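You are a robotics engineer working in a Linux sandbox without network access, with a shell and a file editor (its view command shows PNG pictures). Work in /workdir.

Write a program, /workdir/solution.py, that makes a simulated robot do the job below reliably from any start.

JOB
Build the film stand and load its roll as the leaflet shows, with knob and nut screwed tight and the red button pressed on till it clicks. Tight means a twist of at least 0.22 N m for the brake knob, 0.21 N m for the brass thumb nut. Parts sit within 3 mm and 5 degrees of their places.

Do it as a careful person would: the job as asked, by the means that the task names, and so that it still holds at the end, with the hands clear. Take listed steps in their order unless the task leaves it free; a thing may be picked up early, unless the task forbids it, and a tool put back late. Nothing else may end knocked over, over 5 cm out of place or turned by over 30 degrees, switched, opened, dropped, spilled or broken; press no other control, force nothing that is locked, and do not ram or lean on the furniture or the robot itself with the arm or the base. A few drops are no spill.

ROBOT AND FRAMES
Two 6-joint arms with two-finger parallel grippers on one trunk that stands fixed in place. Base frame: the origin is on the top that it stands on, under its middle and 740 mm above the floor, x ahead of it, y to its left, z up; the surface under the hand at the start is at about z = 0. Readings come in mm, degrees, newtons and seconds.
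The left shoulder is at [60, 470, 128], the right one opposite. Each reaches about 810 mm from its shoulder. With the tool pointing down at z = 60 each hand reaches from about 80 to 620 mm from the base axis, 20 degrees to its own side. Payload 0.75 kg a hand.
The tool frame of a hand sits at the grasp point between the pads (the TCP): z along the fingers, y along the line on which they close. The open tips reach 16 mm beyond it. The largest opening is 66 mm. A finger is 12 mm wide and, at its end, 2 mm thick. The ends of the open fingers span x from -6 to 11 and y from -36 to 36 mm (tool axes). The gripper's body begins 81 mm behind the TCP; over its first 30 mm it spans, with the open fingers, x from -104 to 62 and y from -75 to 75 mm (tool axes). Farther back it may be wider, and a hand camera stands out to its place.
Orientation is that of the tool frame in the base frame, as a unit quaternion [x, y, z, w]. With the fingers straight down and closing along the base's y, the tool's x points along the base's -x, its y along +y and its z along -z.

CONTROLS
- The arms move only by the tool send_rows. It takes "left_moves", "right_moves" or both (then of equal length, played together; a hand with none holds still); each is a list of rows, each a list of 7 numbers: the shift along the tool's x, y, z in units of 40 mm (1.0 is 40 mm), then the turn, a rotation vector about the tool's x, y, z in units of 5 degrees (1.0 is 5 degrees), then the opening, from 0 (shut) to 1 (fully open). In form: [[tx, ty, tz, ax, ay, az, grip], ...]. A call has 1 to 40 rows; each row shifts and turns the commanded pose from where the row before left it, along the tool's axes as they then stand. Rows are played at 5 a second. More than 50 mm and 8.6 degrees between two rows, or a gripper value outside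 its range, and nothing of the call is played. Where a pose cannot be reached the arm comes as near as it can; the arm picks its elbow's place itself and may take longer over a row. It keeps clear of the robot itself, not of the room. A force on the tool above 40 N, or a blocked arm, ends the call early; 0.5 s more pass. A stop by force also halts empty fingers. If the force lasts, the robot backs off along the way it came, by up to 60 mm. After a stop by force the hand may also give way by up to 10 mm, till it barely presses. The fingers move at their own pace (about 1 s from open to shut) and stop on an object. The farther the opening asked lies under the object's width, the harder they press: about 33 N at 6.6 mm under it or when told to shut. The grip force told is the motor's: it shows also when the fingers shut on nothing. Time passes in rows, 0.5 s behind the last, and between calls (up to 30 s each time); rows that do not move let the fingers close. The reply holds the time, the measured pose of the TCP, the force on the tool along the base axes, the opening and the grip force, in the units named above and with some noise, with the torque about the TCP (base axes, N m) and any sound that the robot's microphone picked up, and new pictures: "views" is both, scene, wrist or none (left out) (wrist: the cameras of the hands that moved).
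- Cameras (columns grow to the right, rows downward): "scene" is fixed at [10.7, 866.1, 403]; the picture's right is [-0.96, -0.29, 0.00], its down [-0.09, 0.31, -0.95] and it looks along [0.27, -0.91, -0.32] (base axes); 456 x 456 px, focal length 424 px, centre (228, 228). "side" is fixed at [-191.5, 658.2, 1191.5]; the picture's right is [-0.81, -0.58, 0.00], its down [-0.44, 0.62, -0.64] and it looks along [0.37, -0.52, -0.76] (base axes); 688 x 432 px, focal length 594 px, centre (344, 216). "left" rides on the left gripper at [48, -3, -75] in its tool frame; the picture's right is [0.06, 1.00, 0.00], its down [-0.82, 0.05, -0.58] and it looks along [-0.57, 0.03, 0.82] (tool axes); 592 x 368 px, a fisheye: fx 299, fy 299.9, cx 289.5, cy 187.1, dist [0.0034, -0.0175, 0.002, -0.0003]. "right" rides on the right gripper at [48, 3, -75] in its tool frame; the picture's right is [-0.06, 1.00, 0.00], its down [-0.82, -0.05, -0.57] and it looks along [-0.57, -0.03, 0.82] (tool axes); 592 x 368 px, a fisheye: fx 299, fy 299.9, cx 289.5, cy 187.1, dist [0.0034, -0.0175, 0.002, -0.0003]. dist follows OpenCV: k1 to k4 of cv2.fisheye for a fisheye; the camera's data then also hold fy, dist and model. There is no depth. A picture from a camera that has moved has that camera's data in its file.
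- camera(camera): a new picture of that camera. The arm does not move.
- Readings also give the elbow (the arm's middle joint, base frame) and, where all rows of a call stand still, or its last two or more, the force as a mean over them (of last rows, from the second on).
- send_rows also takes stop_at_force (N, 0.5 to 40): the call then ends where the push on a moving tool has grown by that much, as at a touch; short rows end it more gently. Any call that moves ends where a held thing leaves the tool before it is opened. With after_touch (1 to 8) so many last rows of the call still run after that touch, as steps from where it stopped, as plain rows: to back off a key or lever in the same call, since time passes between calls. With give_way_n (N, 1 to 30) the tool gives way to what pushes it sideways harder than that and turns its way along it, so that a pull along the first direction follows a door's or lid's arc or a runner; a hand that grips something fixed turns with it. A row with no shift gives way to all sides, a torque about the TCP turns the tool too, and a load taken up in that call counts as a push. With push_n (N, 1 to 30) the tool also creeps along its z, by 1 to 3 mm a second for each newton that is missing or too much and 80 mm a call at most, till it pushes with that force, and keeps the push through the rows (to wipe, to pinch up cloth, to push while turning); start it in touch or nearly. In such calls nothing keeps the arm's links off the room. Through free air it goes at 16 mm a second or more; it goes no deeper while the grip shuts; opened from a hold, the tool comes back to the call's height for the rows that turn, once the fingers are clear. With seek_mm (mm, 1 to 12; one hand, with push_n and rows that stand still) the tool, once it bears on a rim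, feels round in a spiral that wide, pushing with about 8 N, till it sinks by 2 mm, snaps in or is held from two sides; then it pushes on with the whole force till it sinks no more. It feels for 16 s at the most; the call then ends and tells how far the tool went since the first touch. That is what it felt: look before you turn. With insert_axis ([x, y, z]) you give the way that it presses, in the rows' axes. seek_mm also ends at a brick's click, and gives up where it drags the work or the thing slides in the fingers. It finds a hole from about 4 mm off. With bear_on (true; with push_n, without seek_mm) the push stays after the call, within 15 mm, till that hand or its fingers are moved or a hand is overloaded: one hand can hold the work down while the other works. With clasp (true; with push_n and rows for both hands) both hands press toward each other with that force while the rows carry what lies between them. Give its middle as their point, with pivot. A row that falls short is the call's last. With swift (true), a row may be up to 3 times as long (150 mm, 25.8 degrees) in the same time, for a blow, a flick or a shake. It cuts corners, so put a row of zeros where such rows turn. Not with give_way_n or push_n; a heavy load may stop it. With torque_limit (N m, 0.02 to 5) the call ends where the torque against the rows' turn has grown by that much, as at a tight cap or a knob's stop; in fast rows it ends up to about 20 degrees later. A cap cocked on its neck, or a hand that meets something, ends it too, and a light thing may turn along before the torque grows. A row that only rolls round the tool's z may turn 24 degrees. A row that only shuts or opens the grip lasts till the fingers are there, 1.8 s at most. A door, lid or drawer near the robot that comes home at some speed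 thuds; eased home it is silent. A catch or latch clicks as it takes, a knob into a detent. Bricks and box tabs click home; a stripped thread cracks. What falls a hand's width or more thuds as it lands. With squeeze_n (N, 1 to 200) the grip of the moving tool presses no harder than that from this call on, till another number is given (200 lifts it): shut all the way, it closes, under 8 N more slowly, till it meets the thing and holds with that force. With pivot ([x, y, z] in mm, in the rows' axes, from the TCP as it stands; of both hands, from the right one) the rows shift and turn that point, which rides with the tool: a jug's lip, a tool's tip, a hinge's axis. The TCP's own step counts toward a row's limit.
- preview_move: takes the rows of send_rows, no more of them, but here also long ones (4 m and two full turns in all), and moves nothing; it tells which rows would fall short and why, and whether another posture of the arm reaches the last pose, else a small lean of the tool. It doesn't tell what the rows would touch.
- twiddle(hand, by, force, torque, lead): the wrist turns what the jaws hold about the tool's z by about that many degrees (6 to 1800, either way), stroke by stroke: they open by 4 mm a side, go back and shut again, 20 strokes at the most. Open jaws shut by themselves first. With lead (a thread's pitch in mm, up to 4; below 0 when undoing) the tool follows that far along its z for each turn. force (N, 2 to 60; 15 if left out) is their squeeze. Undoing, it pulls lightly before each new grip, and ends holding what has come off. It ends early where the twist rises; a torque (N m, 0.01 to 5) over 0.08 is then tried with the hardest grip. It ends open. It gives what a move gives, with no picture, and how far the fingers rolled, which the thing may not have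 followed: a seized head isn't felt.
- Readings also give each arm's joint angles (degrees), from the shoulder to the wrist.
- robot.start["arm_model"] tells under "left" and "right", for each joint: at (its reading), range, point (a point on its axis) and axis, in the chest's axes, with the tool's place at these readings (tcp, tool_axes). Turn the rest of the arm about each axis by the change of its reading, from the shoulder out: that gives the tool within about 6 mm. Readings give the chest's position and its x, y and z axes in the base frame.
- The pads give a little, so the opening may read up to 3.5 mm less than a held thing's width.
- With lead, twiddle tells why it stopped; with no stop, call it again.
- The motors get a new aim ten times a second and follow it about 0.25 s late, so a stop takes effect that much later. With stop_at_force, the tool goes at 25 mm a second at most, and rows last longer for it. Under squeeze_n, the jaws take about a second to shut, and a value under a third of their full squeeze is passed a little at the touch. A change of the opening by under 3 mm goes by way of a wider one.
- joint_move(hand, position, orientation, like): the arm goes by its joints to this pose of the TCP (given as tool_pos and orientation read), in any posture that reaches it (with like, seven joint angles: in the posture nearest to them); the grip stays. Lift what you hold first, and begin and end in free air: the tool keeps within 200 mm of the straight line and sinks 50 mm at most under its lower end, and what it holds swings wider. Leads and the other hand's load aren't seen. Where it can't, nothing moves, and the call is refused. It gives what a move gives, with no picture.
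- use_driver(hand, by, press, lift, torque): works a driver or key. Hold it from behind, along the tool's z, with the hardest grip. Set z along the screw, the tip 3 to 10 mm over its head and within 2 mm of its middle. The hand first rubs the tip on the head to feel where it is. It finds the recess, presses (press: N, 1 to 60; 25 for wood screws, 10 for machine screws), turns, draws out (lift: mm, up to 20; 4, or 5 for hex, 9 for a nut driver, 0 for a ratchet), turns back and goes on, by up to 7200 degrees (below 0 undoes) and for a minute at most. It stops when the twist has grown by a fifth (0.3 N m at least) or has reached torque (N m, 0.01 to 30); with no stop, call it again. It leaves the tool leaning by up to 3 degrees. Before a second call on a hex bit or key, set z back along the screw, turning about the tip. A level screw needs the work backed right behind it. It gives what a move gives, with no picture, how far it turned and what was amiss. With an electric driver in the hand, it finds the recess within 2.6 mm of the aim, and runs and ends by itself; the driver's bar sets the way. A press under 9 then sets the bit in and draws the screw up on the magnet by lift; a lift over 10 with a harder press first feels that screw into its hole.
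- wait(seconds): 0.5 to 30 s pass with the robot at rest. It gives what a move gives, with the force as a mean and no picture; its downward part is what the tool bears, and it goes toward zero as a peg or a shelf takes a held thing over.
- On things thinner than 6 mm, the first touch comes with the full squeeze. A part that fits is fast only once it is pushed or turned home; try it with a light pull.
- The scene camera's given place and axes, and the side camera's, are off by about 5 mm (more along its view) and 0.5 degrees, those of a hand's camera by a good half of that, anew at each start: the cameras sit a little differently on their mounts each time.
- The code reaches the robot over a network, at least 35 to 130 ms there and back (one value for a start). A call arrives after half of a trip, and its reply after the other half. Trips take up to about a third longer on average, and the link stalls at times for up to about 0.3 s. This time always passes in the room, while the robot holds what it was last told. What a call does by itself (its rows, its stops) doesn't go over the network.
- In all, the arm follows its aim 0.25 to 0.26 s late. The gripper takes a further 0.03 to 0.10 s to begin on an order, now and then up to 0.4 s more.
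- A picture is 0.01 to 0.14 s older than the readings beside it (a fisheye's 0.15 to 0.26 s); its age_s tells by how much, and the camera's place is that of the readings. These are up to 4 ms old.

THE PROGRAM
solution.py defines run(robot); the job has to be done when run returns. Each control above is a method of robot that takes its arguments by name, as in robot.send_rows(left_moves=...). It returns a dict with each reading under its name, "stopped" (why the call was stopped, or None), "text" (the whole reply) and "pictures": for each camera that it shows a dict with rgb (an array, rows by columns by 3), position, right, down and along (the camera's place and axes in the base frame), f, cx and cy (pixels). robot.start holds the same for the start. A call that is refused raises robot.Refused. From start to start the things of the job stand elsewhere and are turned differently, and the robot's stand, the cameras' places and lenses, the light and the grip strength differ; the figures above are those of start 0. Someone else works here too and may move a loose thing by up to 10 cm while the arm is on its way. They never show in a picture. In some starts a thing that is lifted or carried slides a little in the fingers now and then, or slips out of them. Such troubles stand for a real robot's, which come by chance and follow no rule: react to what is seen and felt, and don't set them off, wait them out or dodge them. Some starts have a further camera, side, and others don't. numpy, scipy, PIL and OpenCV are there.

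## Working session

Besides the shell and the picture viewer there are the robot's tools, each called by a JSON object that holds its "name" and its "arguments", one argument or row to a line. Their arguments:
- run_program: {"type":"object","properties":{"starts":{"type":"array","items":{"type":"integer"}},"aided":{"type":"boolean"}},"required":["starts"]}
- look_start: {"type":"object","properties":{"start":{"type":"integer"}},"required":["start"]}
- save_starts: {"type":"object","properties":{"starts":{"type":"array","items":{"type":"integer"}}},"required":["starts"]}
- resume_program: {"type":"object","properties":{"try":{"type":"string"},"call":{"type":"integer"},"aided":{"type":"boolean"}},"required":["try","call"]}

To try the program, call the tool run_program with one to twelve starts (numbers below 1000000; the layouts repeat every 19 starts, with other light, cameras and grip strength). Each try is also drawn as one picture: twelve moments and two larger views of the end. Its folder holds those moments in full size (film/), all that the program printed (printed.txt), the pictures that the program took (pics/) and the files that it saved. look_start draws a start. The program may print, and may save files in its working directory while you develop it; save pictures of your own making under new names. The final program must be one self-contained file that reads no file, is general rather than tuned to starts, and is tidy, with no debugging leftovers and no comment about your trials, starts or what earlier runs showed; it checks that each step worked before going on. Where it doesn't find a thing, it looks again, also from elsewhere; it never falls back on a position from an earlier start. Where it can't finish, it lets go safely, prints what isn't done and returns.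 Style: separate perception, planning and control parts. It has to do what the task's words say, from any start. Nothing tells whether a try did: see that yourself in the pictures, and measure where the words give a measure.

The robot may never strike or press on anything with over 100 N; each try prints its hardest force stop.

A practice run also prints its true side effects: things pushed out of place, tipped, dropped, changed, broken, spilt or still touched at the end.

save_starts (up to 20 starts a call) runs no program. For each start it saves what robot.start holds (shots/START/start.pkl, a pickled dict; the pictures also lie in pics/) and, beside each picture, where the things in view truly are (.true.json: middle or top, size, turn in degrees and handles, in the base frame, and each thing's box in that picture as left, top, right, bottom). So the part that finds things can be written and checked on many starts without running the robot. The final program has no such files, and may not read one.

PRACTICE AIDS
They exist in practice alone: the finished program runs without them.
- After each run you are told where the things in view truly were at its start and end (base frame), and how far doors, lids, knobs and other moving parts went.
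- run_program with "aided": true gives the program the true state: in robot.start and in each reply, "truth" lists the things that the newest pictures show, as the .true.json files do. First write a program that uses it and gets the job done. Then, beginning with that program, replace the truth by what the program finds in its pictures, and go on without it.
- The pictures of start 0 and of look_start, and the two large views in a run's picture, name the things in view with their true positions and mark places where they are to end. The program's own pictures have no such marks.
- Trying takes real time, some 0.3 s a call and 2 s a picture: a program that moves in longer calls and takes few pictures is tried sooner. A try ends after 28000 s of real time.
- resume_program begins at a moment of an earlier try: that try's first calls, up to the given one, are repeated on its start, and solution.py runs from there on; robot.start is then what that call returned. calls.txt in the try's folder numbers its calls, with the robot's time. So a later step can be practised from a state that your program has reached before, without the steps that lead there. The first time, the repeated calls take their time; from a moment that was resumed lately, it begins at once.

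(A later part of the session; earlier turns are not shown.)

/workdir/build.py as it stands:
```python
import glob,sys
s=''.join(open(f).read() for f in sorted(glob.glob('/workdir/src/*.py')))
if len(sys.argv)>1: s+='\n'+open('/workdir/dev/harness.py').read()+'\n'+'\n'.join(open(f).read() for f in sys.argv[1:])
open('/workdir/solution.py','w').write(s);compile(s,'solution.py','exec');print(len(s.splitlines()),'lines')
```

```bash
cd /workdir && cat src/d_scene.py
```

```text
@dataclass
class Sighting:
    """A part's pose as the pictures show it."""
    pose: np.ndarray
    support: float
    count: int
    level: bool

    @property
    def evidence(self):
        return self.count * (self.support - 0.55)


class Scene:
    """What is known of the room: the stand, the leaflet, and each part, loose or mounted."""

    def __init__(self, stand):
        self.stand, self.leaflet = stand, stand @ LEAFLET_BEHIND_STAND
        self.loose, self.mounted, self.last_seen = {}, {}, {}

    def place_of(self, part):
        return self.stand @ pose(part.place)

    def height_on_rod(self, part):
        return self.mounted[part][2, 3] - part.place[2]

    def forget(self, part):
        """The part is not where it was thought to be."""
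        self.last_seen[part] = part.middle(self.loose.pop(part) if part in self.loose else self.mounted.pop(part))

    def with_mounted(self, parts):
        """The scene as it will be once these parts are on."""
        later = copy.copy(self)
        later.loose = {part: where for part, where in self.loose.items() if part not in parts}
        later.mounted = {part: self.place_of(part) for part in parts}
        return later

    def base(self):
        return [Body(BOARD, self.stand, GREY), Body(PLATE, self.stand, GREEN)]

    def rods(self):
        return [Body(solid, self.stand) for solid in (SPINDLE, POST, STUD)]

    def furniture(self):
        return [Body(PEG, self.stand), Body(LEAFLET, self.leaflet, WHITE),
                *(Body(solid, np.eye(4)) for solid in (MAST, *PEDESTALS))]

    def walls(self):
        return [Body(solid, self.stand) for solid in WALLS]

    def parts(self, but=None):
        return [part.at(where) for part, where in {**self.loose, **self.mounted}.items() if part is not but]

    def bodies(self, but=None):
        return self.base() + self.rods() + self.furniture() + self.walls() + self.parts(but)

    def ground(self, points):
        """Height of the table, the board or the plate under the points."""
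        flat = abs(apply(invert(self.stand), points)[..., None, :2] - [BOARD.middle[:2], PLATE.middle[:2]])
        return ((flat < [BOARD.half[:2], PLATE.half[:2]]).all(-1) * [BOARD_TOP, PLATE_TOP]).max(-1)

    def settled(self, part, where):
        """The pose moved up or down until the part rests on the ground."""
        points = apply(where, part.skin)
        return raised(where, (self.ground(points) - points[:, 2]).max())

    def is_work_area(self, point):
        along, across, _ = apply(invert(self.leaflet), point)
        under_leaflet = abs(across) < 210 and apply(invert(self.stand), point)[0] > 150
        return 20 < point[0] < 720 and abs(point[1]) < 560 and np.hypot(*point[:2]) > 60 and not under_leaflet

    def work_area(self):
        """Points all over the ground where a part may lie, at about the height of one."""
        points = np.array([point for point in np.mgrid[30:720:20, -550:551:20, :1].reshape(3, -1).T if self.is_work_area(point)])
        return points + UP * (self.ground(points)[:, None] + 12)


def register(view, tool, covariance, scene, held=()):
    """The tool's true pose, by the stand's edges in the view; None if they do not tell it."""
    deviation = np.sqrt(np.diag(covariance))
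    blur = float(np.clip(deviation[:3].max() + 3 * deviation[3:].max(), 2.5, 20))
    landmarks = scene.base() + [part.at(where) for part, where in scene.mounted.items() if not part.period]
    screens = [*held, *scene.furniture(), *(part.at(where) for part, where in scene.loose.items()),
               *(part.at(where) for part, where in scene.mounted.items() if part.period)]
    fit = fit_edges(landmarks + (scene.rods() if blur < 5 else []), [view], tool, covariance, blur, screens)
    if fit.count < 25 or fit.support < 0.5:
        return None
    return Fit(tool @ invert(fit.pose) @ tool, fit.covariance, fit.support, fit.count)


def board_colour(view, scene):
    """The colour of the board in the picture; None if too little of it shows."""
    grid = np.mgrid[-160:121:8, -320:321:8, 12:13].reshape(3, -1).T
    pixels = view.pixels(apply(scene.stand, grid[PLATE.gap(grid) > 20]))
    columns, rows = pixels[view.shows(pixels)].round().astype(int).T
    return np.median(view.rgb[rows, columns], axis=0) if len(rows) > 600 else None


def find_stand(view):
    """The rough pose of the stand, from the green of its plate; None if it does not show."""
    cell, (width, length) = 4.0, 2 * PLATE.half[:2]
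    xs, ys = np.meshgrid(np.arange(100, 660, cell), np.arange(-360, 360, cell), indexing="ij")
    pixels = view.pixels(np.dstack([xs, ys, np.full(xs.shape, PLATE_TOP)]))
    green = np.float32(np.where(view.shows(pixels), 2 * GREEN.likeness(tints_of(view.sample(pixels))) - 1, 0))
    offsets = np.moveaxis(np.mgrid[-34:35, -34:35, :1][..., 0], 0, -1) * cell
    best = (0.35, None)
    for yaw in range(-88, 92, 4):
        outside = (abs(offsets @ about_z(yaw))[..., :2] - (width / 2, length / 2)).max(-1)
        kernel = np.float32((outside < 0) - 0.7 * ((outside > 4) & (outside < 20))) / (outside < 0).sum()
        match = cv2.filter2D(green, -1, kernel, borderType=cv2.BORDER_CONSTANT)
        spot = np.unravel_index(match.argmax(), match.shape)
        if match[spot] > best[0]:
            best = match[spot], pose((xs[spot], ys[spot], 0), about_z(yaw))
    return best[1]


def resting_turns(part, upright_only):
    """The ways in which the part may be turned as it lies about."""
    spins = np.arange(0, part.period, 10) if part is BAR else [0, 20, 40] if part.period else [0]
    upright = [about_z(spin) for spin in spins]
    if upright_only:
        return upright
    if part is BAR:
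        return [about_z(yaw) @ about_y(tilt) for yaw in range(0, 180, 10) for tilt in (0, 30, -30, 90)]
    tilts = (25, 55, 90) if part.reversible else (25, 55, 90, 125, 155)
    return (upright + [r @ about_y(180) for r in upright if not part.reversible]
            + [about_z(yaw) @ about_y(tilt) @ about_z(part.period / 2) for tilt in tilts
               for yaw in range(0, 360, 20 if tilt == 90 else 30) if not (part.reversible and tilt == 90 and yaw >= 180)])


class Finder:
    """Searches views for loose parts: templates of their edges give guesses, which are then fitted."""
    TILE, BINS, MARGIN = 48, 8, 200

    def __init__(self, views, scene):
        known = [*scene.base(), Body(LEAFLET, scene.leaflet), *scene.parts()]
        self.views, self.scene = [view.without(known) for view in views], scene
        self.edges = [self._edge_maps(view) for view in self.views]

    def _edge_maps(self, view):
        """Strength and direction (as a bin) of the picture's edges."""
        contrast = view.colours @ View.CONTRAST
        dx, dy = (cv2.Sobel(contrast, cv2.CV_32F, k, 1 - k) / 8 for k in (1, 0))
        xx, xy, yy = (dx * dx).sum(-1), (dx * dy).sum(-1), (dy * dy).sum(-1)
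        strength = np.maximum(np.sqrt(np.hypot(xx - yy, 2 * xy)) - 1.5 * view.grain, 0) / (contrast[..., 0] + 0.4)
        strength = np.float32(strength / (strength + 0.02) * ~view.blind)
        return strength, np.arctan2(2 * xy, xx - yy) / 2 / np.pi * self.BINS

    def _guesses(self, part, view, strength, direction, turns):
        like = cv2.dilate(part.colour.likeness(tints_of(view.colours)), np.ones((7, 7)))
        strength, half = strength * like, self.TILE // 2
        maps = [cv2.dilate(np.float32(strength * (abs((direction - k + 4) % self.BINS - 4) < 0.9)), np.ones((4, 4)))
                for k in range(self.BINS)]
        maps = np.pad(np.uint8(np.where(view.blind, 0.3, maps) * 100), ((0, 0), *[(self.MARGIN + half,) * 2] * 2))
        windows = np.lib.stride_tricks.sliding_window_view(maps, (self.TILE, self.TILE), (1, 2))
        for tile in itertools.product(*(range(half, size, self.TILE) for size in view.lens.size)):
            middle = self._over_ground(view, tile, part.height / 2)
            if middle is None:
                continue
            size = view.lens.focal[0] * max(part.radius, part.height / 2) / np.linalg.norm(middle - view.eye)
            low, high = np.maximum(np.subtract(tile, half + int(size)), 0), np.add(tile, half + int(size))
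            if strength[low[1]:high[1], low[0]:high[0]].sum() < 3 * size:
                continue
            for rotation in turns:
                edges = part.at(pose(middle, rotation) @ invert(part.to_middle)).outline(view.eye)
                edges = edges[::1 + len(edges) // 70]
                pixels = view.pixels(edges.points)
                along = view.pixels(edges.points + 0.1 * edges.tangents) - pixels
                bins = np.round(np.arctan2(along[:, 0], -along[:, 1]) / np.pi * self.BINS).astype(int) % self.BINS
                columns, rows = np.clip(pixels.round().astype(int) + self.MARGIN, 0, view.lens.size + 2 * self.MARGIN).T
                scores = windows[bins, rows, columns].mean(0) / 100
                row, column = np.unravel_index(scores.argmax(), scores.shape)
                lift = -apply(pose(rotation=rotation), part.skin - UP * part.height / 2)[:, 2].min()
                found = self._over_ground(view, np.add(tile, (column - half, row - half)), lift)
                if scores[row, column] > 0.25 and found is not None and self.scene.is_work_area(found):
                    yield scores[row, column], pose(found, rotation)

    def _over_ground(self, view, pixel, lift):
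        """The point on a pixel's ray that lies so high over the ground; None if that is far away."""
        ray, ground = view.rays(np.array(pixel, float)), BOARD_TOP / 2
        for _ in range(2):
            reach = (view.eye[2] - ground - lift) / max(-ray[2], 1e-3)
            point = view.eye + ray * reach
            ground = self.scene.ground(point)
        return point if 40 < reach < 560 else None

    def find(self, part, upright_only):
        """The best sighting of the part; None if there is no good one."""
        turns = resting_turns(part, upright_only)
        guesses = [guess for view, maps in zip(self.views, self.edges) for guess in self._guesses(part, view, *maps, turns)]
        chosen = []
        for _, middle in sorted(guesses, key=lambda guess: -guess[0]):
            near = [other for other in chosen if distance(other, middle) < 14]
            if len(near) < 5 and all(np.linalg.norm(difference(other, middle)[3:]) > 12 for other in near):
                chosen.append(middle)
            if len(chosen) == (8 if upright_only else 16):
                break
        sightings = [sight(part, middle @ invert(part.to_middle), self.views, self.scene, 6, 12) for middle in chosen]
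        return max((s for s in sightings if s.support > 0.62), key=lambda s: s.evidence, default=None)


def fit_part(part, where, views, shift, tilt, spin, screens):
    """Fit a part near a pose, given how far off that may be (shift: along the base axes)."""
    frame = pose(part.middle(where))
    axis = where[:3, 2:3]
    covariance = spreads(np.broadcast_to(shift, 3), [tilt] * 3)
    covariance[3:, 3:] += ((spin if part.period else 0.01) ** 2 - tilt ** 2) * axis @ axis.T
    views = [view for view in views if np.linalg.norm(view.eye - frame[:3, 3]) < 560] or views
    nearest = min(np.linalg.norm(view.eye - frame[:3, 3]) for view in views)
    blur = float(np.clip(300 * (np.max(shift) + np.radians(tilt) * part.radius / 2) / nearest, 2, 9))
    fit = fit_edges([part.at(where)], views, frame, covariance, blur, screens)
    return Fit(fit.pose @ invert(frame) @ where, fit.covariance, fit.support, fit.count)


def sight(part, where, views, scene, shift, tilt):
    """Fit a loose part near a pose. It has to rest on the ground, and is taken as level if it can be."""
    screens = scene.rods() + scene.furniture() + scene.parts(but=part)
    fit = fit_part(part, where, views, shift, tilt, 12, screens)
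    axis, eye = fit.pose[:3, 2], min((view.eye for view in views), key=lambda e: np.linalg.norm(e - where[:3, 3]))
    hovering = fit.pose[2, 3] - scene.settled(part, fit.pose)[2, 3]
    sighting = Sighting(fit.pose, fit.support * (1 if abs(hovering) < 4 else 0.85 if -7 < hovering < 25 else 0.5),
                        fit.count, False)
    if abs(axis[2]) > np.cos(np.radians(15)):
        level = turned_about(fit.pose, part.middle(fit.pose), swing(axis, UP * np.sign(axis[2])))
        ray = part.middle(level) - eye
        level = shifted(level, ray / ray[2] * (scene.settled(part, level)[2, 3] - level[2, 3]))
        fit = fit_part(part, level, views, (2, 2, 0.7), 0.3, 5, screens)
        over_an_edge = np.ptp(scene.ground(apply(fit.pose, part.skin))) > 0
        if fit.support > sighting.support - (0.02 if over_an_edge else 0.1):
            sighting = Sighting(fit.pose, fit.support, fit.count, True)
    if part.reversible and sighting.pose[2, 2] < 0:
        sighting.pose = sighting.pose @ pose(UP * part.height, about_y(180))
    return sighting


def find_parts(parts, views, scene):
    """Put those of the parts that the views show into the scene: the plain upright ones first."""
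    for upright_only, needed in ((True, 0.76), (False, 0.62)):
        finder = Finder(views, scene)
        found = {part: finder.find(part, upright_only) for part in parts if part not in scene.loose}
        for part in sorted(filter(found.get, found), key=lambda part: -found[part].support):
            middle = part.middle(found[part].pose)
            if found[part].support > needed and all(body.gap(middle) > 0 for body in scene.parts()):
                scene.loose[part] = found[part].pose


def find_on_rod(part, view, scene):
    """The part's pose on its rod, at its place or above it; None if the view does not show it there."""
    place, screens = scene.place_of(part), scene.rods() + scene.furniture() + scene.parts(but=part)
    for height in np.arange(0, entry_height(part), 5.5):
        fit = max((fit_part(part, raised(place, height) @ pose(rotation=about_z(spin)), [view], (1, 1, 4), 1, 10, screens)
                   for spin in ((0, 20, 40) if part is KNOB else (0,))), key=lambda fit: fit.support)
        off = difference(place, fit.pose)
        if fit.support > 0.7 and fit.count >= 18 and np.hypot(*off[:2]) < 4 and off[2] > -3.5:
            return place @ pose(UP * off[2] * (off[2] > 3.2), about_z(off[5] * (part is KNOB)))
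    return None


@dataclass
class Shot:
    """A hand camera's picture, with the readings that go with it."""
    side: str
    rgb: np.ndarray
    joints: np.ndarray
    opening: float


class Vision:
    """Turns the hand cameras' shots into views whose poses are true to the stand."""

    def __init__(self, start):
        self.arms = {side: Arm(side, start) for side in HANDS}
        self.cameras = {side: HandCamera(side, start) for side in HANDS}
        self.calibrations = {side: Calibration(self.arms[side]) for side in HANDS}

    def tool_in(self, shot):
        return self.calibrations[shot.side].true_pose(shot.joints)

    def view(self, shot):
        return self.cameras[shot.side].view(shot.rgb, self.tool_in(shot), shot.opening)

    def see(self, shot, scene, load=None):
        """The view of a new shot, whose landmarks first correct the calibration."""
        calibration = self.calibrations[shot.side]
        tool, covariance = calibration.predict(shot.joints)
        view = self.view(shot)
        fit = register(view, tool, covariance, scene, [load.body(tool)] if load else [])
        if fit:
            calibration.correct(fit.pose, fit.covariance)
            view.pose = self.tool_in(shot) @ self.cameras[shot.side].mount
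        view.registered = fit is not None
        return view

    def stand_in(self, shot):
        return find_stand(self.view(shot))

    def _calibrate(self, shots, scene, shift, yaw):
        """Calibrate both arms afresh by their shots. The first shot of each has to show the stand."""
        views = []
        for side in HANDS:
            own = [shot for shot in shots if shot.side == side]
            self.calibrations[side] = Calibration(self.arms[side], shift, yaw)
            off = scene.stand[:3, 3] - self.stand_in(own[0])[:3, 3]
            self.calibrations[side].shift_tool(own[0].joints, off)
            views += [self.see(shot, scene) for shot in own]
            greys = [board_colour(view, scene) for view in views[-len(own):] if view.registered]
            if not any(grey is not None for grey in greys):
                raise Trouble(f"the {side} camera does not make out the stand")
            self.cameras[side].grey = np.median([grey for grey in greys if grey is not None], axis=0)
        return views

    def first_scene(self, shots):
        """The stand and the leaflet from shots of both hands, and the views of those shots."""
        rough = self.stand_in(shots[0])
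        self._calibrate(shots, Scene(rough), shift=30, yaw=4)
        true, seen = zip(*((c.arm.shoulder, c.arm.shoulder + c.state[:3] * [1, 1, 0]) for c in self.calibrations.values()))
        back = pose(np.mean(true, 0), swing(seen[0] - seen[1], true[0] - true[1])) @ pose(-np.mean(seen, 0))
        scene = Scene(back @ rough)
        views = self._calibrate(shots, scene, shift=8, yaw=1.5)
        leaflet = fit_edges([Body(LEAFLET, scene.leaflet, WHITE)], views, scene.leaflet, spreads([6, 20, 3], [1, 1, 2]), 20)
        scene.leaflet = leaflet.pose
        return scene, views


def fit_load(load, view, tool, screens):
    """The load as the view shows it in the fingers, which keep it midway between them, and the fit's support.

    If it does not show as it was taken, it is looked for slid and swung between the pads.
    """
    def fit_from(x, z, pitch):
        start = shifted(turned_about(load.pose, PAD_MIDDLE, about_y(pitch)), (x, 0, z))
        frame = tool @ pose(load.part.middle(start))
        covariance = spreads([2.5, 0.6, 2.5], [0.8, 5, 0.8])
        if not load.part.period:
            across = np.eye(3) - 0.999 * np.outer(start[:3, 2], start[:3, 2])
            covariance[3:, 3:] = across @ covariance[3:, 3:] @ across
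        fit = fit_edges([load.part.at(tool @ start)], [view], frame, covariance, 9, screens)
        return replace(load, pose=invert(tool) @ fit.pose @ invert(frame) @ tool @ start), fit.support

    first = fit_from(0, 0, 0)
    if first[1] > 0.75:
        return first
    others = itertools.starmap(fit_from, itertools.product((-5, 0, 5), (-4, 4), (-16, 0, 16)))
    best = max(others, key=lambda result: result[1])
    return best if best[1] > first[1] + 0.04 else first
```

```bash
cd /workdir && cat src/c_percept.py; cat dev/lib.py; cat tools_m.py
```

```text
# ======================================================================================
# Perception
# ======================================================================================

class Lens:
    """The fisheye of a hand camera."""
    FIELD = 61.0

    def __init__(self, picture):
        self.focal = np.array([picture["f"], picture["fy"]], float)
        self.centre = np.array([picture["cx"], picture["cy"]], float)
        self.dist = np.array(picture["dist"], float)
        self.size = np.array(picture["rgb"].shape[1::-1])
        columns, rows = np.meshgrid(np.arange(self.size[0]), np.arange(self.size[1]))
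        self.sight = self.rays(np.dstack([columns, rows]))
        self.field = self.sight[..., 2] > np.cos(np.radians(self.FIELD))

    def _stretch(self, angle):
        a, k = angle * angle, self.dist
        return 1 + a * (k[0] + a * (k[1] + a * (k[2] + a * k[3])))

    def pixels(self, points):
        off_axis = np.maximum(np.hypot(points[..., 0], points[..., 1]), 1e-9)
        angle = np.minimum(np.arctan2(off_axis, points[..., 2]), 1.6)
        return points[..., :2] * (angle * self._stretch(angle) / off_axis)[..., None] * self.focal + self.centre

    def rays(self, pixels):
        flat = (np.asarray(pixels, float) - self.centre) / self.focal
        radius = np.maximum(np.hypot(flat[..., 0], flat[..., 1]), 1e-9)
        angle = radius
        for _ in range(6):
            angle = radius / self._stretch(angle)
        return np.concatenate([flat * (np.sin(angle) / radius)[..., None], np.cos(angle)[..., None]], -1)


def tints_of(colours):
    """Colours as log red over green, log blue over green and log brightness."""
    logs = np.log(colours + np.float32(0.08))
    return logs @ np.float32([[1, 0, 1 / 3], [-1, -1, 1 / 3], [0, 1, 1 / 3]])


class View:
    """A picture, balanced so that the board is white, and the camera's pose for it."""
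    CONTRAST = np.float32([[1 / 3, 1 / 3, 1 / 3], [0.9, -0.9, 0], [0.45, 0.45, -0.9]]).T

    def __init__(self, lens, rgb, grey, camera_pose, blind):
        self.lens, self.rgb, self.pose, self.blind, self.registered = lens, rgb, camera_pose, blind, False
        self.balance(grey)

    def balance(self, grey):
        self.colours = cv2.GaussianBlur(self.rgb.astype(np.float32), (0, 0), 0.7) / np.float32(grey)
        slopes = (self.colours[::4, 2::4] - self.colours[::4, :-2:4]) @ self.CONTRAST / 2
        self.grain = float(np.median(np.linalg.norm(slopes, axis=-1)))

    @property
    def eye(self):
        return self.pose[:3, 3]

    def pixels(self, points):
        return self.lens.pixels((points - self.eye) @ self.pose[:3, :3])

    def rays(self, pixels):
        return self.lens.rays(pixels) @ self.pose[:3, :3].T

    def shows(self, pixels):
        spots = pixels.round().astype(int)
        held_in = np.clip(spots, 2, self.lens.size - 3)
        return (spots == held_in).all(-1) & ~self.blind[held_in[..., 1], held_in[..., 0]]

    def without(self, bodies):
        """The view with the silhouettes of known bodies blanked out."""
        mask = np.uint8(self.blind)
        for body in bodies:
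            edges = body.outline(self.eye)
            edges = edges[edges.silhouette & self.shows(self.pixels(edges.points))]
            ends = [self.pixels(edges.points + k * body.solid.spacing / 2 * edges.tangents) for k in (-1, 1)]
            cv2.polylines(mask, list(np.stack(ends, 1).round().astype(np.int32)), False, 1, 4)
        view = copy.copy(self)
        view.blind = mask > 0
        return view

    def sample(self, pixels):
        pixels = pixels.astype(np.float32)
        return cv2.remap(self.colours, pixels[..., 0], pixels[..., 1], cv2.INTER_LINEAR,
                         borderMode=cv2.BORDER_REPLICATE)

    def edges_across(self, pixels, normals, reach, colour, silhouette):
        """Offsets and weights of the picture's edges along lines through the pixels.

        On a silhouette, an edge counts the more the better its inner side shows the colour.
        """
        offsets = np.arange(-reach - 3, reach + 4)
        lines = pixels[:, None] + normals[:, None] * offsets[:, None]
        aside = 1.3 * normals[:, None, ::-1] * [1, -1]
        before, middle, after = (self.sample(lines + k * aside) for k in (-1, 0, 1))
        profile = (before + middle + after) / 3
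        slope = np.linalg.norm((profile[:, 3:-1] - profile[:, 1:-3]) @ self.CONTRAST, axis=-1) / 2
        askew = np.linalg.norm((after - before)[:, 3:-3] @ self.CONTRAST, axis=-1) / 2.6
        low, peak, high = slope[:, :-2], slope[:, 1:-1], slope[:, 2:]
        strength = np.maximum(peak - askew - self.grain, 0) / (profile[:, 3:-3].mean(-1) + 0.4)
        weights = strength / (strength + 0.012) * ((peak >= low) & (peak > high)) * self.shows(lines[:, 3:-3])
        if colour:
            like = colour.likeness(tints_of(profile))
            fitting = like[:, 6:] * (1 - 0.6 * like[:, :-6])
            weights *= np.where(silhouette[:, None], 0.12 + 0.88 * fitting, 0.7)
        return offsets[3:-3] + np.clip(0.5 * (low - high) / np.minimum(low - 2 * peak + high, -1e-9), -1, 1), weights


@dataclass
class Fit:
    """Where the edges put a frame, how sure that is, and how well the edges agree."""
    pose: np.ndarray
    covariance: np.ndarray
    support: float
    count: int


def edge_matches(body, view, frame, reach, screens, inner_edges):
    """For the body's visible outline: how it moves across itself with the frame, and the edges near it."""
    edges = body.outline(view.eye)
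    if not inner_edges:
        edges = edges[edges.silhouette]
    edges = edges[view.shows(view.pixels(edges.points))]
    for screen in screens:
        edges = edges[~screen.hides(edges.points, view.eye, 1.0)]
    if not len(edges):
        return None
    pixels = view.pixels(edges.points)
    slopes = np.stack([view.pixels(edges.points + 0.1 * axis) - pixels for axis in frame[:3, :3].T], -1) * 10
    along = unit(np.einsum("nij,nj->ni", slopes, edges.tangents @ frame[:3, :3]))
    normals = along[:, ::-1] * [1, -1]
    shift = np.einsum("ni,nij->nj", normals, slopes)
    motion = np.c_[shift, np.radians(cross(apply(invert(frame), edges.points), shift))]
    return (motion, edges.silhouette, *view.edges_across(pixels, normals, reach, body.colour, edges.silhouette))


def fit_edges(bodies, views, frame, covariance, first_blur, screens=()):
    """Move the bodies, as one with the frame, onto the edges in the views.

    The covariance is that of the frame's pose before, in its own axes. Edges are first matched
    loosely (first_blur, in pixels), then ever more closely. Screens stay put and hide what is behind.
    """
    blurs, last_blur = [first_blur], 0.8 if len(views) == 1 else 1.3
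    while blurs[-1] > last_blur:
        blurs.append(max(0.45 * blurs[-1], last_blur))
    prior, current = np.linalg.inv(covariance), frame
    for blur in blurs:
        moved = [body.moved(current @ invert(frame)) for body in bodies]
        matches = [edge_matches(body, view, current, int(2 * blur + 2), [*screens, *moved[:k], *moved[k + 1:]], blur < 3)
                   for view in views for k, body in enumerate(moved)]
        if not any(matches):
            return Fit(frame, covariance, 0.0, 0)
        motion, silhouette, offsets, weights = (np.concatenate(column) for column in zip(*filter(None, matches)))
        so_far, change = difference(frame, current), np.zeros(6)
        for _ in range(8):
            near = weights * np.exp(-0.5 * ((offsets - (motion @ change)[:, None]) / blur) ** 2)
            total = near.sum(1)
            weighted = motion.T / (total + 0.15) / (1.7 * blur) ** 2
            information = prior + (weighted * total) @ motion
            change = np.linalg.solve(information, weighted @ (near * offsets).sum(1) - prior @ so_far)
        current = current @ step(change)
    support = np.average(np.minimum(near.max(1) / 0.5, 1), weights=np.where(silhouette, 1, 0.35))
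    return Fit(current, np.linalg.inv(information), float(support), len(motion))


def spreads(*values):
    """Covariance of independent errors."""
    return np.diag(np.square(np.concatenate([np.atleast_1d(v) for v in values]).astype(float)))


class Strip:
    """Some straight edges, all of them silhouettes."""

    def __init__(self, lines):
        points, tangents = (np.concatenate(column) for column in zip(*(spread(a, b, 2.0) for a, b in lines)))
        self.edges = Outline(points, tangents, np.ones(len(points), bool))

    def outline(self, _eye):
        return self.edges

    def hides(self, points, _eye, _margin):
        return np.zeros(len(points), bool)


class HandCamera:
    """A hand camera: its lens, its pose on the tool and what the fingers hide of its picture."""
    FINGER_COLOUR = Colour((0.03, -0.04, -1.0), (0.1, 0.1, 0.25))

    def __init__(self, hand, start):
        picture = start["pictures"][hand]
        self.lens = Lens(picture)
        axes = Rotation.from_matrix(np.transpose([picture["right"], picture["down"], picture["along"]]))
        self.mount = invert(read_pose(start, hand)) @ pose(picture["position"], axes.as_matrix())
        self.grey = np.array([0.86, 1.0, 1.1]) * np.median(picture["rgb"][..., 1])

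    def find_mount(self, rgb, opening):
        """Correct the camera's pose on the tool by where the fingers show."""
        lines = []
        for side in (-1, 1):
            back, heel, tip, outer, knuckle = FINGER_BORDER * [1, side, 1] + [0, side * opening / 2, 0]
            for a, b, first, last in ((back, heel, 0.15, 0.97), (heel, tip, 0.1, 0.9), (outer, knuckle, 0.03, 0.6)):
                lines.append((a + (b - a) * first, a + (b - a) * last)[::-side])
        fingers = Body(Strip(lines), np.eye(4), self.FINGER_COLOUR)
        view = View(self.lens, rgb, self.grey, self.mount, ~self.lens.field)
        fits = []
        for shift in itertools.product((-3.5, 0, 3.5), (-2.5, 2.5), (-4, 4)):
            start = pose(shift)
            fits.append(fit_edges([fingers.moved(start)], [view], start, spreads([3] * 3, [0.25] * 3), 8))
        best = max(fits, key=lambda fit: fit.support)
        if best.support > 0.6:
            self.mount = invert(best.pose) @ self.mount
        return best.support

    def blind_spots(self, opening):
        mask = np.uint8(~self.lens.field)
        width, height = self.lens.size
        border = np.array([(-34, 9, -72), *FINGER_BORDER[1:4], (18.5, 22.5, -32), (24, 45, -36)])
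        for side in (-1, 1):
            corners = border * [1, side, 1] + [0, side * opening / 2, 0]
            points = np.concatenate([np.linspace(a, b, 6) for a, b in zip(corners, corners[1:])])
            line = self.lens.pixels(apply(invert(self.mount), points))
            far = width / 2 + side * width
            polygon = np.vstack([line, (far, line[-1, 1]), (far, 2 * height), (line[0, 0], 2 * height)])
            cv2.fillPoly(mask, [polygon.round().astype(np.int32)], 1)
        return cv2.dilate(mask, np.ones((7, 7), np.uint8)) > 0

    def _free_round(self):
        """For each pixel, how far the nearest blind spot or border is while the fingers are open."""
        return cv2.distanceTransform(np.pad(np.uint8(~self.blind_spots(FULL_OPENING)), 1), cv2.DIST_L2, 3)

    def would_show(self, tool, points, screens=()):
        """How well a part at each of the points would show with the tool at that pose, from 0 to 1."""
        camera = tool @ self.mount
        local = apply(invert(camera), points)
        columns, rows = np.clip(self.lens.pixels(local).round().astype(int) + 1, 0, self.lens.size + 1).T
        reach = np.linalg.norm(local, axis=1)
        shown = self._free_round[rows, columns] * reach / self.lens.focal[0] > 22
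        for screen in screens:
            shown &= ~screen.hides(points, camera[:3, 3], 2.0)
        return shown * np.clip((520 - reach) / 250, 0, 1)

    def view(self, rgb, tool, opening):
        return View(self.lens, rgb, self.grey, tool @ self.mount, self.blind_spots(opening))


class Calibration:
    """Where a hand truly is for given readings of its motors: a Kalman filter fed by pictures.

    Its state: shift of the arm (3), joint offsets (6), bending under weight (2), tilt of the
    camera (3) and an error of the tool's pose that holds only near the present posture (6).
    """
    LOCAL = spreads([0.9] * 3, [0.15] * 3)

    def __init__(self, arm, shift=8.0, yaw=1.5):
        self.arm, self.state, self.posture = arm, np.zeros(20), None
        self.state[9:11] = 0.05, 0.1
        self.covariance = spreads([shift, shift, 2], [yaw, 1.5, 1.5, 2.5, 2.5, 2.5], [0.12, 0.25], [0.35] * 3, [0] * 6)

    def _bending(self, joints, x):
        return x[3:9] + np.r_[0, x[9:11], 0, 0, 0] * self.arm.weight_torques(joints)

    @staticmethod
    def _at_tool(x):
        return step(x[14:] + np.r_[0, 0, 0, x[11:14]])

    def true_pose(self, joints, x=None):
        x = self.state if x is None else x
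        return shifted(self.arm.forward(joints + self._bending(joints, x)), x[:3]) @ self._at_tool(x)

    def joints_for(self, tool):
        """The readings at which the tool truly has that pose; None if it is out of reach."""
        bent = self.arm.inverse(shifted(tool @ invert(self._at_tool(self.state)), -self.state[:3]))
        return None if bent is None else bent - self._bending(bent, self.state)

    def shift_tool(self, joints, shift):
        """Take the likeliest errors that move what the camera sees on the table by the shift."""
        tool = self.true_pose(joints)
        eye = apply(tool, (48, 0, -75))
        sight = tool[:3, :3] @ (-0.57, 0, 0.82)
        spot = apply(invert(tool), eye - sight * eye[2] / sight[2])
        slopes = np.transpose([(apply(self.true_pose(joints, self.state + 0.01 * e), spot) - apply(tool, spot)) * 100
                               for e in np.eye(20)])
        self.state = self.state + self.covariance @ slopes.T @ np.linalg.solve(slopes @ self.covariance @ slopes.T, shift)

    def predict(self, joints):
        """The true pose at new readings, and its covariance in the tool's axes."""
        moved = np.inf if self.posture is None else np.linalg.norm((joints - self.posture) * [1, 1, 1, 0.5, 0.5, 0.3])
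        self.posture, kept = joints, np.exp(-moved / 25)
        fading = np.r_[np.ones(14), np.full(6, kept)]
        self.state, self.covariance = self.state * fading, self.covariance * np.outer(fading, fading)
        self.covariance[14:, 14:] += (1 - kept ** 2) * self.LOCAL
        tool = self.true_pose(joints)
        self.slopes = np.transpose([difference(tool, self.true_pose(joints, self.state + 0.01 * e)) * 100
                                    for e in np.eye(20)])
        self.expected = tool, self.slopes @ self.covariance @ self.slopes.T + spreads([0.25] * 3, [0.06] * 3)
        return self.expected

    def correct(self, tool, covariance):
        """Take in the pose that a picture gave, starting from the last prediction."""
        expected, before = self.expected
        gain = self.covariance @ self.slopes.T @ np.linalg.inv(before)
        self.state = self.state + gain @ difference(expected, tool)
        self.covariance = self.covariance - gain @ (before - covariance) @ gain.T
import sys,pickle,json,glob,time,os; sys.path[:0]=['.']
from tools_m import montage
for _f in sorted(glob.glob('/workdir/src/*.py')): exec(compile(open(_f).read(),_f,'exec'))
np.set_printoptions(precision=2,suppress=True,linewidth=170)
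def load(run):
    log=pickle.load(open(f'runs/{run}/log.pkl','rb'));w=None;out=[]
    for n,kw,r in log:
        if 'clock' in r: w=r
        if n=='camera': out.append(dict(h=kw['camera'],read=w,rgb=r['pictures'][kw['camera']]['rgb'],truth=r.get('truth'),kw=kw))
    return log[0][2],out
def draw(view,bodies,centre=None,size=70,zoom=5,gamma=1,screens=()):
    im=view.rgb[...,::-1].copy()
    if gamma!=1: im=(255*(im/255.)**gamma).astype(np.uint8)
    u0=np.zeros(2)
    if centre is not None:
        u0=view.pixels(np.array(centre,float)).round()-size//2;M=np.float32([[zoom,0,-zoom*u0[0]+(zoom-1)/2],[0,zoom,-zoom*u0[1]+(zoom-1)/2]])
        im=cv2.warpAffine(im,M,(size*zoom,size*zoom),flags=cv2.INTER_CUBIC)
    else: zoom=1
    for b in bodies:
        e=b.outline(view.eye);e=e[view.shows(view.pixels(e.points))]
        for q,s in zip(view.pixels(e.points),e.silhouette): cv2.circle(im,tuple(np.clip((q-u0)*zoom+(zoom-1)/2,-9,9999).round().astype(int).tolist()),1 if zoom>1 else 0,(0,255,255) if s else (255,0,255),-1)
    return cv2.rotate(im,cv2.ROTATE_180)
def register_run(run,c0,extra=(),verbose=False):
    start,obs=load(run);S=pose([*c0,0]);bodies=[Body(BOARD,S,GREY),Body(PLATE,S,GREEN)]+[Body(r,S) for r in extra]
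    cams={h:HandCamera(h,start) for h in HANDS};cal={h:Calibration(Arm(h,start)) for h in HANDS}
    for h in HANDS: cams[h].find_mount(start['pictures'][h]['rgb'],66)
    for o in obs:
        h=o['h']
        if h not in HANDS: continue
        q=cal[h].arm.joints_of(o['read']);tool,cov=cal[h].predict(q);v=cams[h].view(o['rgb'],tool,o['read'][h+'_width'])
        sd=np.sqrt(np.diag(cov));blur=float(np.clip(1.0*sd[:3].max()+3*sd[3:].max(),2.5,20))
        f=register(v,tool,cov,Scene(S)) or Fit(tool,cov,0,0);t2=f.pose
        if verbose: print(h[0],'%.1f %.2f %d'%(blur,f.support,f.count),difference(tool,t2),np.sqrt(np.diag(f.covariance)))
        if f.support>.5: cal[h].correct(t2,f.covariance);v.pose=t2@cams[h].mount
        g=np.mgrid[-160:121:10,-320:321:10,12:13].reshape(3,-1).T;g=g[(abs(g[:,0])>80)|(abs(g[:,1])>115)];u=v.pixels(apply(S,g));u=u[v.shows(u)].round().astype(int)
        if len(u)>300 and f.support>.6: cams[h].grey=np.median(o['rgb'][u[:,1],u[:,0]],0);v.balance(cams[h].grey)
        o.update(view=v,fit=f,tool=t2,S=S)
    return [o for o in obs if 'view' in o]
TN={'film roll':'bundling film roll','red button':'film catch button'}
def tname(p): return TN.get(p.name,p.name)
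def track(run):
    """commands in joint space per call"""
    log=pickle.load(open(f'runs/{run}/log.pkl','rb'));st=log[0][2];A={h:Arm(h,pickle.load(open('shots/0/start.pkl','rb'))) for h in HANDS};C={h:read_pose(st,h) for h in HANDS};last=st
    for i,(n,kw,r) in enumerate(log):
        if n=='joint_move': C[kw['hand']]=pose(kw['position'],Rotation.from_quat(kw['orientation']).as_matrix())
        if n=='send_rows':
            h=[k for k in kw if k.endswith('_moves')][0][:-6];Q=[A[h].inverse(C[h])]
            for row in kw[h+'_moves']: C[h]=C[h]@step(np.array(row[:6])*[40,40,40,5,5,5]);Q.append(A[h].inverse(C[h]))
            yield i,h,A[h],Q,A[h].joints_of(last),A[h].joints_of(r),r,kw
            if r['stopped']: C[h]=read_pose(r,h)
        if 'clock' in r: last=r
import cv2, numpy as np, pickle, json, glob, os
def montage(ims, cols, out, scale=1.0):
    h=max(i.shape[0] for i in ims); w=max(i.shape[1] for i in ims)
    rows=(len(ims)+cols-1)//cols
    M=np.zeros((rows*h,cols*w,3),np.uint8)
    for k,i in enumerate(ims):
        M[k//cols*h:k//cols*h+i.shape[0],k%cols*w:k%cols*w+i.shape[1]]=i
    if scale!=1: M=cv2.resize(M,None,fx=scale,fy=scale,interpolation=cv2.INTER_AREA if scale<1 else cv2.INTER_CUBIC)
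    cv2.imwrite(out,M)
```

```bash
cd /workdir && python3 build.py dev/none.py
```

```text
2170 lines
```

{"name": "run_program", "arguments": {
  "starts": [7,6,8,5],
  "aided": true
}}

```text
start 7: the program ran to its end; ended at 688 s after 365 calls; force stops 0; side effects: none; picture: runs/019_start7/film.png
truly, at the start (base frame, mm): brake disc middle [261.0, -147.0, 16.0], turned -109.0 degrees; lower core plug middle [542.0, 316.0, 21.0], turned -58.0 degrees; bundling film roll middle [452.0, -153.0, 52.0], turned 85.0 degrees; upper core plug middle [264.0, -30.0, 25.0], turned 52.0 degrees; collar middle [236.0, -231.0, 20.0], turned -141.0 degrees; guide roller middle [315.0, 119.0, 56.0], turned -99.0 degrees; bridge bar middle [459.0, -289.0, 17.0], turned 137.0 degrees; brake knob middle [399.0, 343.0, 13.0], turned 138.0 degrees; brass thumb nut middle [265.0, -362.0, 8.0], turned -45.0 degrees; film catch button middle [271.0, 108.0, 21.0], turned -13.0 degrees; folded teal t-shirt middle [270.0, 770.0, 31.0], turned -89.0 degrees; folded teal t-shirt middle [273.0, 774.0, 10.0], turned -91.0 degrees
truly, at the end (base frame, mm): brake disc middle [402.0, 41.0, 30.0], turned -104.0 degrees; lower core plug middle [403.0, 40.0, 45.0], turned -101.0 degrees; bundling film roll middle [403.0, 41.0, 82.0], turned 26.0 degrees; upper core plug middle [403.0, 41.0, 119.0], turned 86.0 degrees; collar middle [403.0, -39.0, 34.0], turned -116.0 degrees; guide roller middle [402.0, -39.0, 86.0], turned -112.0 degrees; bridge bar middle [402.0, 1.0, 137.0], turned -90.0 degrees; brake knob middle [403.0, 41.0, 153.0], turned 172.0 degrees; brass thumb nut middle [403.0, -40.0, 157.0], turned -31.0 degrees; film catch button middle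 [271.0, 108.0, 21.0], turned -13.0 degrees; folded teal t-shirt middle [270.0, 770.0, 31.0], turned -89.0 degrees; folded teal t-shirt middle [273.0, 774.0, 10.0], turned -91.0 degrees
brass thumb nut: no hand can turn it
brass thumb nut: no hand can turn it
brass thumb nut: no hand can turn it
brass thumb nut: no hand can turn it
brass thumb nut: no hand can turn it
brass thumb nut: no hand can turn it
brass thumb nut: no hand can turn it
Stopped: no way on was found with the brass thumb nut. Not done: brass thumb nut, red button

start 6: the program ran to its end; ended at 341 s after 183 calls; force stops 0; side effects: none; picture: runs/019_start6/film.png
truly, at the start (base frame, mm): brake disc middle [240.0, 273.0, 16.0], turned 66.0 degrees; lower core plug middle [430.0, 281.0, 24.0], turned -63.0 degrees; bundling film roll middle [143.0, -93.0, 52.0], turned -7.0 degrees; upper core plug middle [111.0, -327.0, 13.0], turned 154.0 degrees; collar middle [120.0, -219.0, 8.0], turned -151.0 degrees; guide roller middle [150.0, 276.0, 56.0], turned -14.0 degrees; bridge bar middle [126.0, 69.0, 16.0], turned -151.0 degrees; brake knob middle [301.0, 352.0, 11.0], turned -86.0 degrees; brass thumb nut middle [405.0, -96.0, 20.0], turned 155.0 degrees; film catch button middle [166.0, 209.0, 21.0], turned 76.0 degrees; film stand base middle [303.0, 0.0, 82.0], turned -90.0 degrees; film stand board middle [283.0, 0.0, 13.0], turned -90.0 degrees; film stand leaflet middle [551.0, -14.0, 133.0], turned -90.0 degrees
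truly, at the end (base frame, mm): brake disc middle [303.0, 40.0, 30.0], turned 39.0 degrees; lower core plug middle [303.0, 40.0, 45.0], turned -106.0 degrees; bundling film roll middle [303.0, 39.0, 82.0], turned 23.0 degrees; upper core plug middle [303.0, 40.0, 119.0], turned -86.0 degrees; collar middle [303.0, -40.0, 34.0], turned -91.0 degrees; guide roller middle [304.0, -40.0, 86.0], turned 2.0 degrees; bridge bar middle [126.0, 69.0, 16.0], turned -151.0 degrees; brake knob middle [301.0, 352.0, 11.0], turned -86.0 degrees; brass thumb nut middle [405.0, -96.0, 20.0], turned 155.0 degrees; film catch button middle [166.0, 209.0, 21.0], turned 76.0 degrees; folded teal t-shirt middle [170.0, 770.0, 31.0], turned -89.0 degrees; folded teal t-shirt middle [173.0, 774.0, 10.0], turned -91.0 degrees
bridge bar: there is no clear route
bridge bar: there is no clear route
bridge bar: there is no clear route
bridge bar: there is no clear route
bridge bar: there is no clear route
bridge bar: there is no clear route
bridge bar: there is no clear route
Stopped: no way on was found with the bridge bar. Not done: bridge bar, brake knob, brass thumb nut, red button

start 8: the program ran to its end; ended at 1316 s after 746 calls; force stops 0; side effects: none; picture: runs/019_start8/film.png
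truly, at the start (base frame, mm): brake disc middle [155.0, -91.0, 4.0], turned 92.0 degrees; lower core plug middle [377.0, 369.0, 12.0], turned -96.0 degrees; bundling film roll middle [238.0, -175.0, 52.0], turned -71.0 degrees; upper core plug middle [285.0, -272.0, 25.0], turned 106.0 degrees; collar middle [141.0, -191.0, 8.0], turned 2.0 degrees; guide roller middle [377.0, 166.0, 56.0], turned -64.0 degrees; bridge bar middle [171.0, 157.0, 14.0], turned 117.0 degrees; brake knob middle [193.0, 293.0, 23.0], turned -34.0 degrees; brass thumb nut middle [172.0, 15.0, 10.0], turned 165.0 degrees; film catch button middle [442.0, -31.0, 21.0], turned -61.0 degrees; film stand base middle [353.0, 0.0, 82.0], turned -90.0 degrees; film stand board middle [333.0, 0.0, 13.0], turned -90.0 degrees; film stand leaflet middle [593.0, 0.0, 133.0], turned -90.0 degrees
truly, at the end (base frame, mm): brake disc middle [358.0, 36.0, 30.0], turned 60.0 degrees; lower core plug middle [358.0, 36.0, 45.0], turned -141.0 degrees; bundling film roll middle [358.0, 35.0, 82.0], turned -88.0 degrees; upper core plug middle [358.0, 36.0, 119.0], turned 73.0 degrees; collar middle [353.0, -44.0, 34.0], turned 37.0 degrees; guide roller middle [353.0, -43.0, 86.0], turned -77.0 degrees; bridge bar middle [356.0, -4.0, 137.0], turned 88.0 degrees; brake knob middle [358.0, 36.0, 153.0], turned 103.0 degrees; brass thumb nut middle [354.0, -44.0, 150.0], turned -177.0 degrees; film catch button middle [312.0, -76.0, 61.0], turned -107.0 degrees; folded teal t-shirt middle [220.0, 770.0, 31.0], turned -89.0 degrees; folded teal t-shirt middle [223.0, 774.0, 10.0], turned -91.0 degrees
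Stopped: no way on was found with the red button. Not done: red button

start 5: the program ran to its end; ended at 1534 s after 753 calls; force stops 0; side effects: none; picture: runs/019_start5/film.png
truly, at the start (base frame, mm): brake disc middle [353.0, 235.0, 16.0], turned 178.0 degrees; lower core plug middle [230.0, 267.0, 24.0], turned -29.0 degrees; bundling film roll middle [216.0, -283.0, 52.0], turned 156.0 degrees; upper core plug middle [510.0, -261.0, 13.0], turned -139.0 degrees; collar middle [325.0, -326.0, 20.0], turned -118.0 degrees; guide roller middle [410.0, 356.0, 44.0], turned 24.0 degrees; bridge bar middle [204.0, 83.0, 17.0], turned -23.0 degrees; brake knob middle [387.0, 137.0, 23.0], turned -72.0 degrees; brass thumb nut middle [243.0, -212.0, 20.0], turned 165.0 degrees; film catch button middle [209.0, -60.0, 21.0], turned -167.0 degrees; film stand base middle [353.0, 0.0, 82.0], turned -90.0 degrees; film stand board middle [333.0, 0.0, 13.0], turned -90.0 degrees; film stand leaflet middle [598.0, 17.0, 133.0], turned -89.0 degrees
truly, at the end (base frame, mm): brake disc middle [385.0, 19.0, 30.0], turned 149.0 degrees; lower core plug middle [385.0, 19.0, 45.0], turned -60.0 degrees; bundling film roll middle [386.0, 19.0, 82.0], turned 108.0 degrees; upper core plug middle [385.0, 20.0, 119.0], turned -155.0 degrees; collar middle [361.0, -56.0, 34.0], turned -92.0 degrees; guide roller middle [361.0, -56.0, 86.0], turned -63.0 degrees; bridge bar middle [373.0, -18.0, 137.0], turned -107.0 degrees; brake knob middle [386.0, 20.0, 153.0], turned 157.0 degrees; brass thumb nut middle [361.0, -56.0, 150.0], turned 136.0 degrees; film catch button middle [209.0, -59.0, 21.0], turned -167.0 degrees
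lower core plug: it has slipped out of the fingers
bridge bar: it has slipped out of the fingers
brass thumb nut: it has slipped out of the fingers
brass thumb nut: the fingers did not close on it
brass thumb nut: it does not show on its rod
brass thumb nut: there is no clear route
brass thumb nut: there is no clear route
brass thumb nut: there is no clear route
brass thumb nut: there is no clear route
Stopped: no way on was found with the brass thumb nut. Not done: brass thumb nut, red button
```

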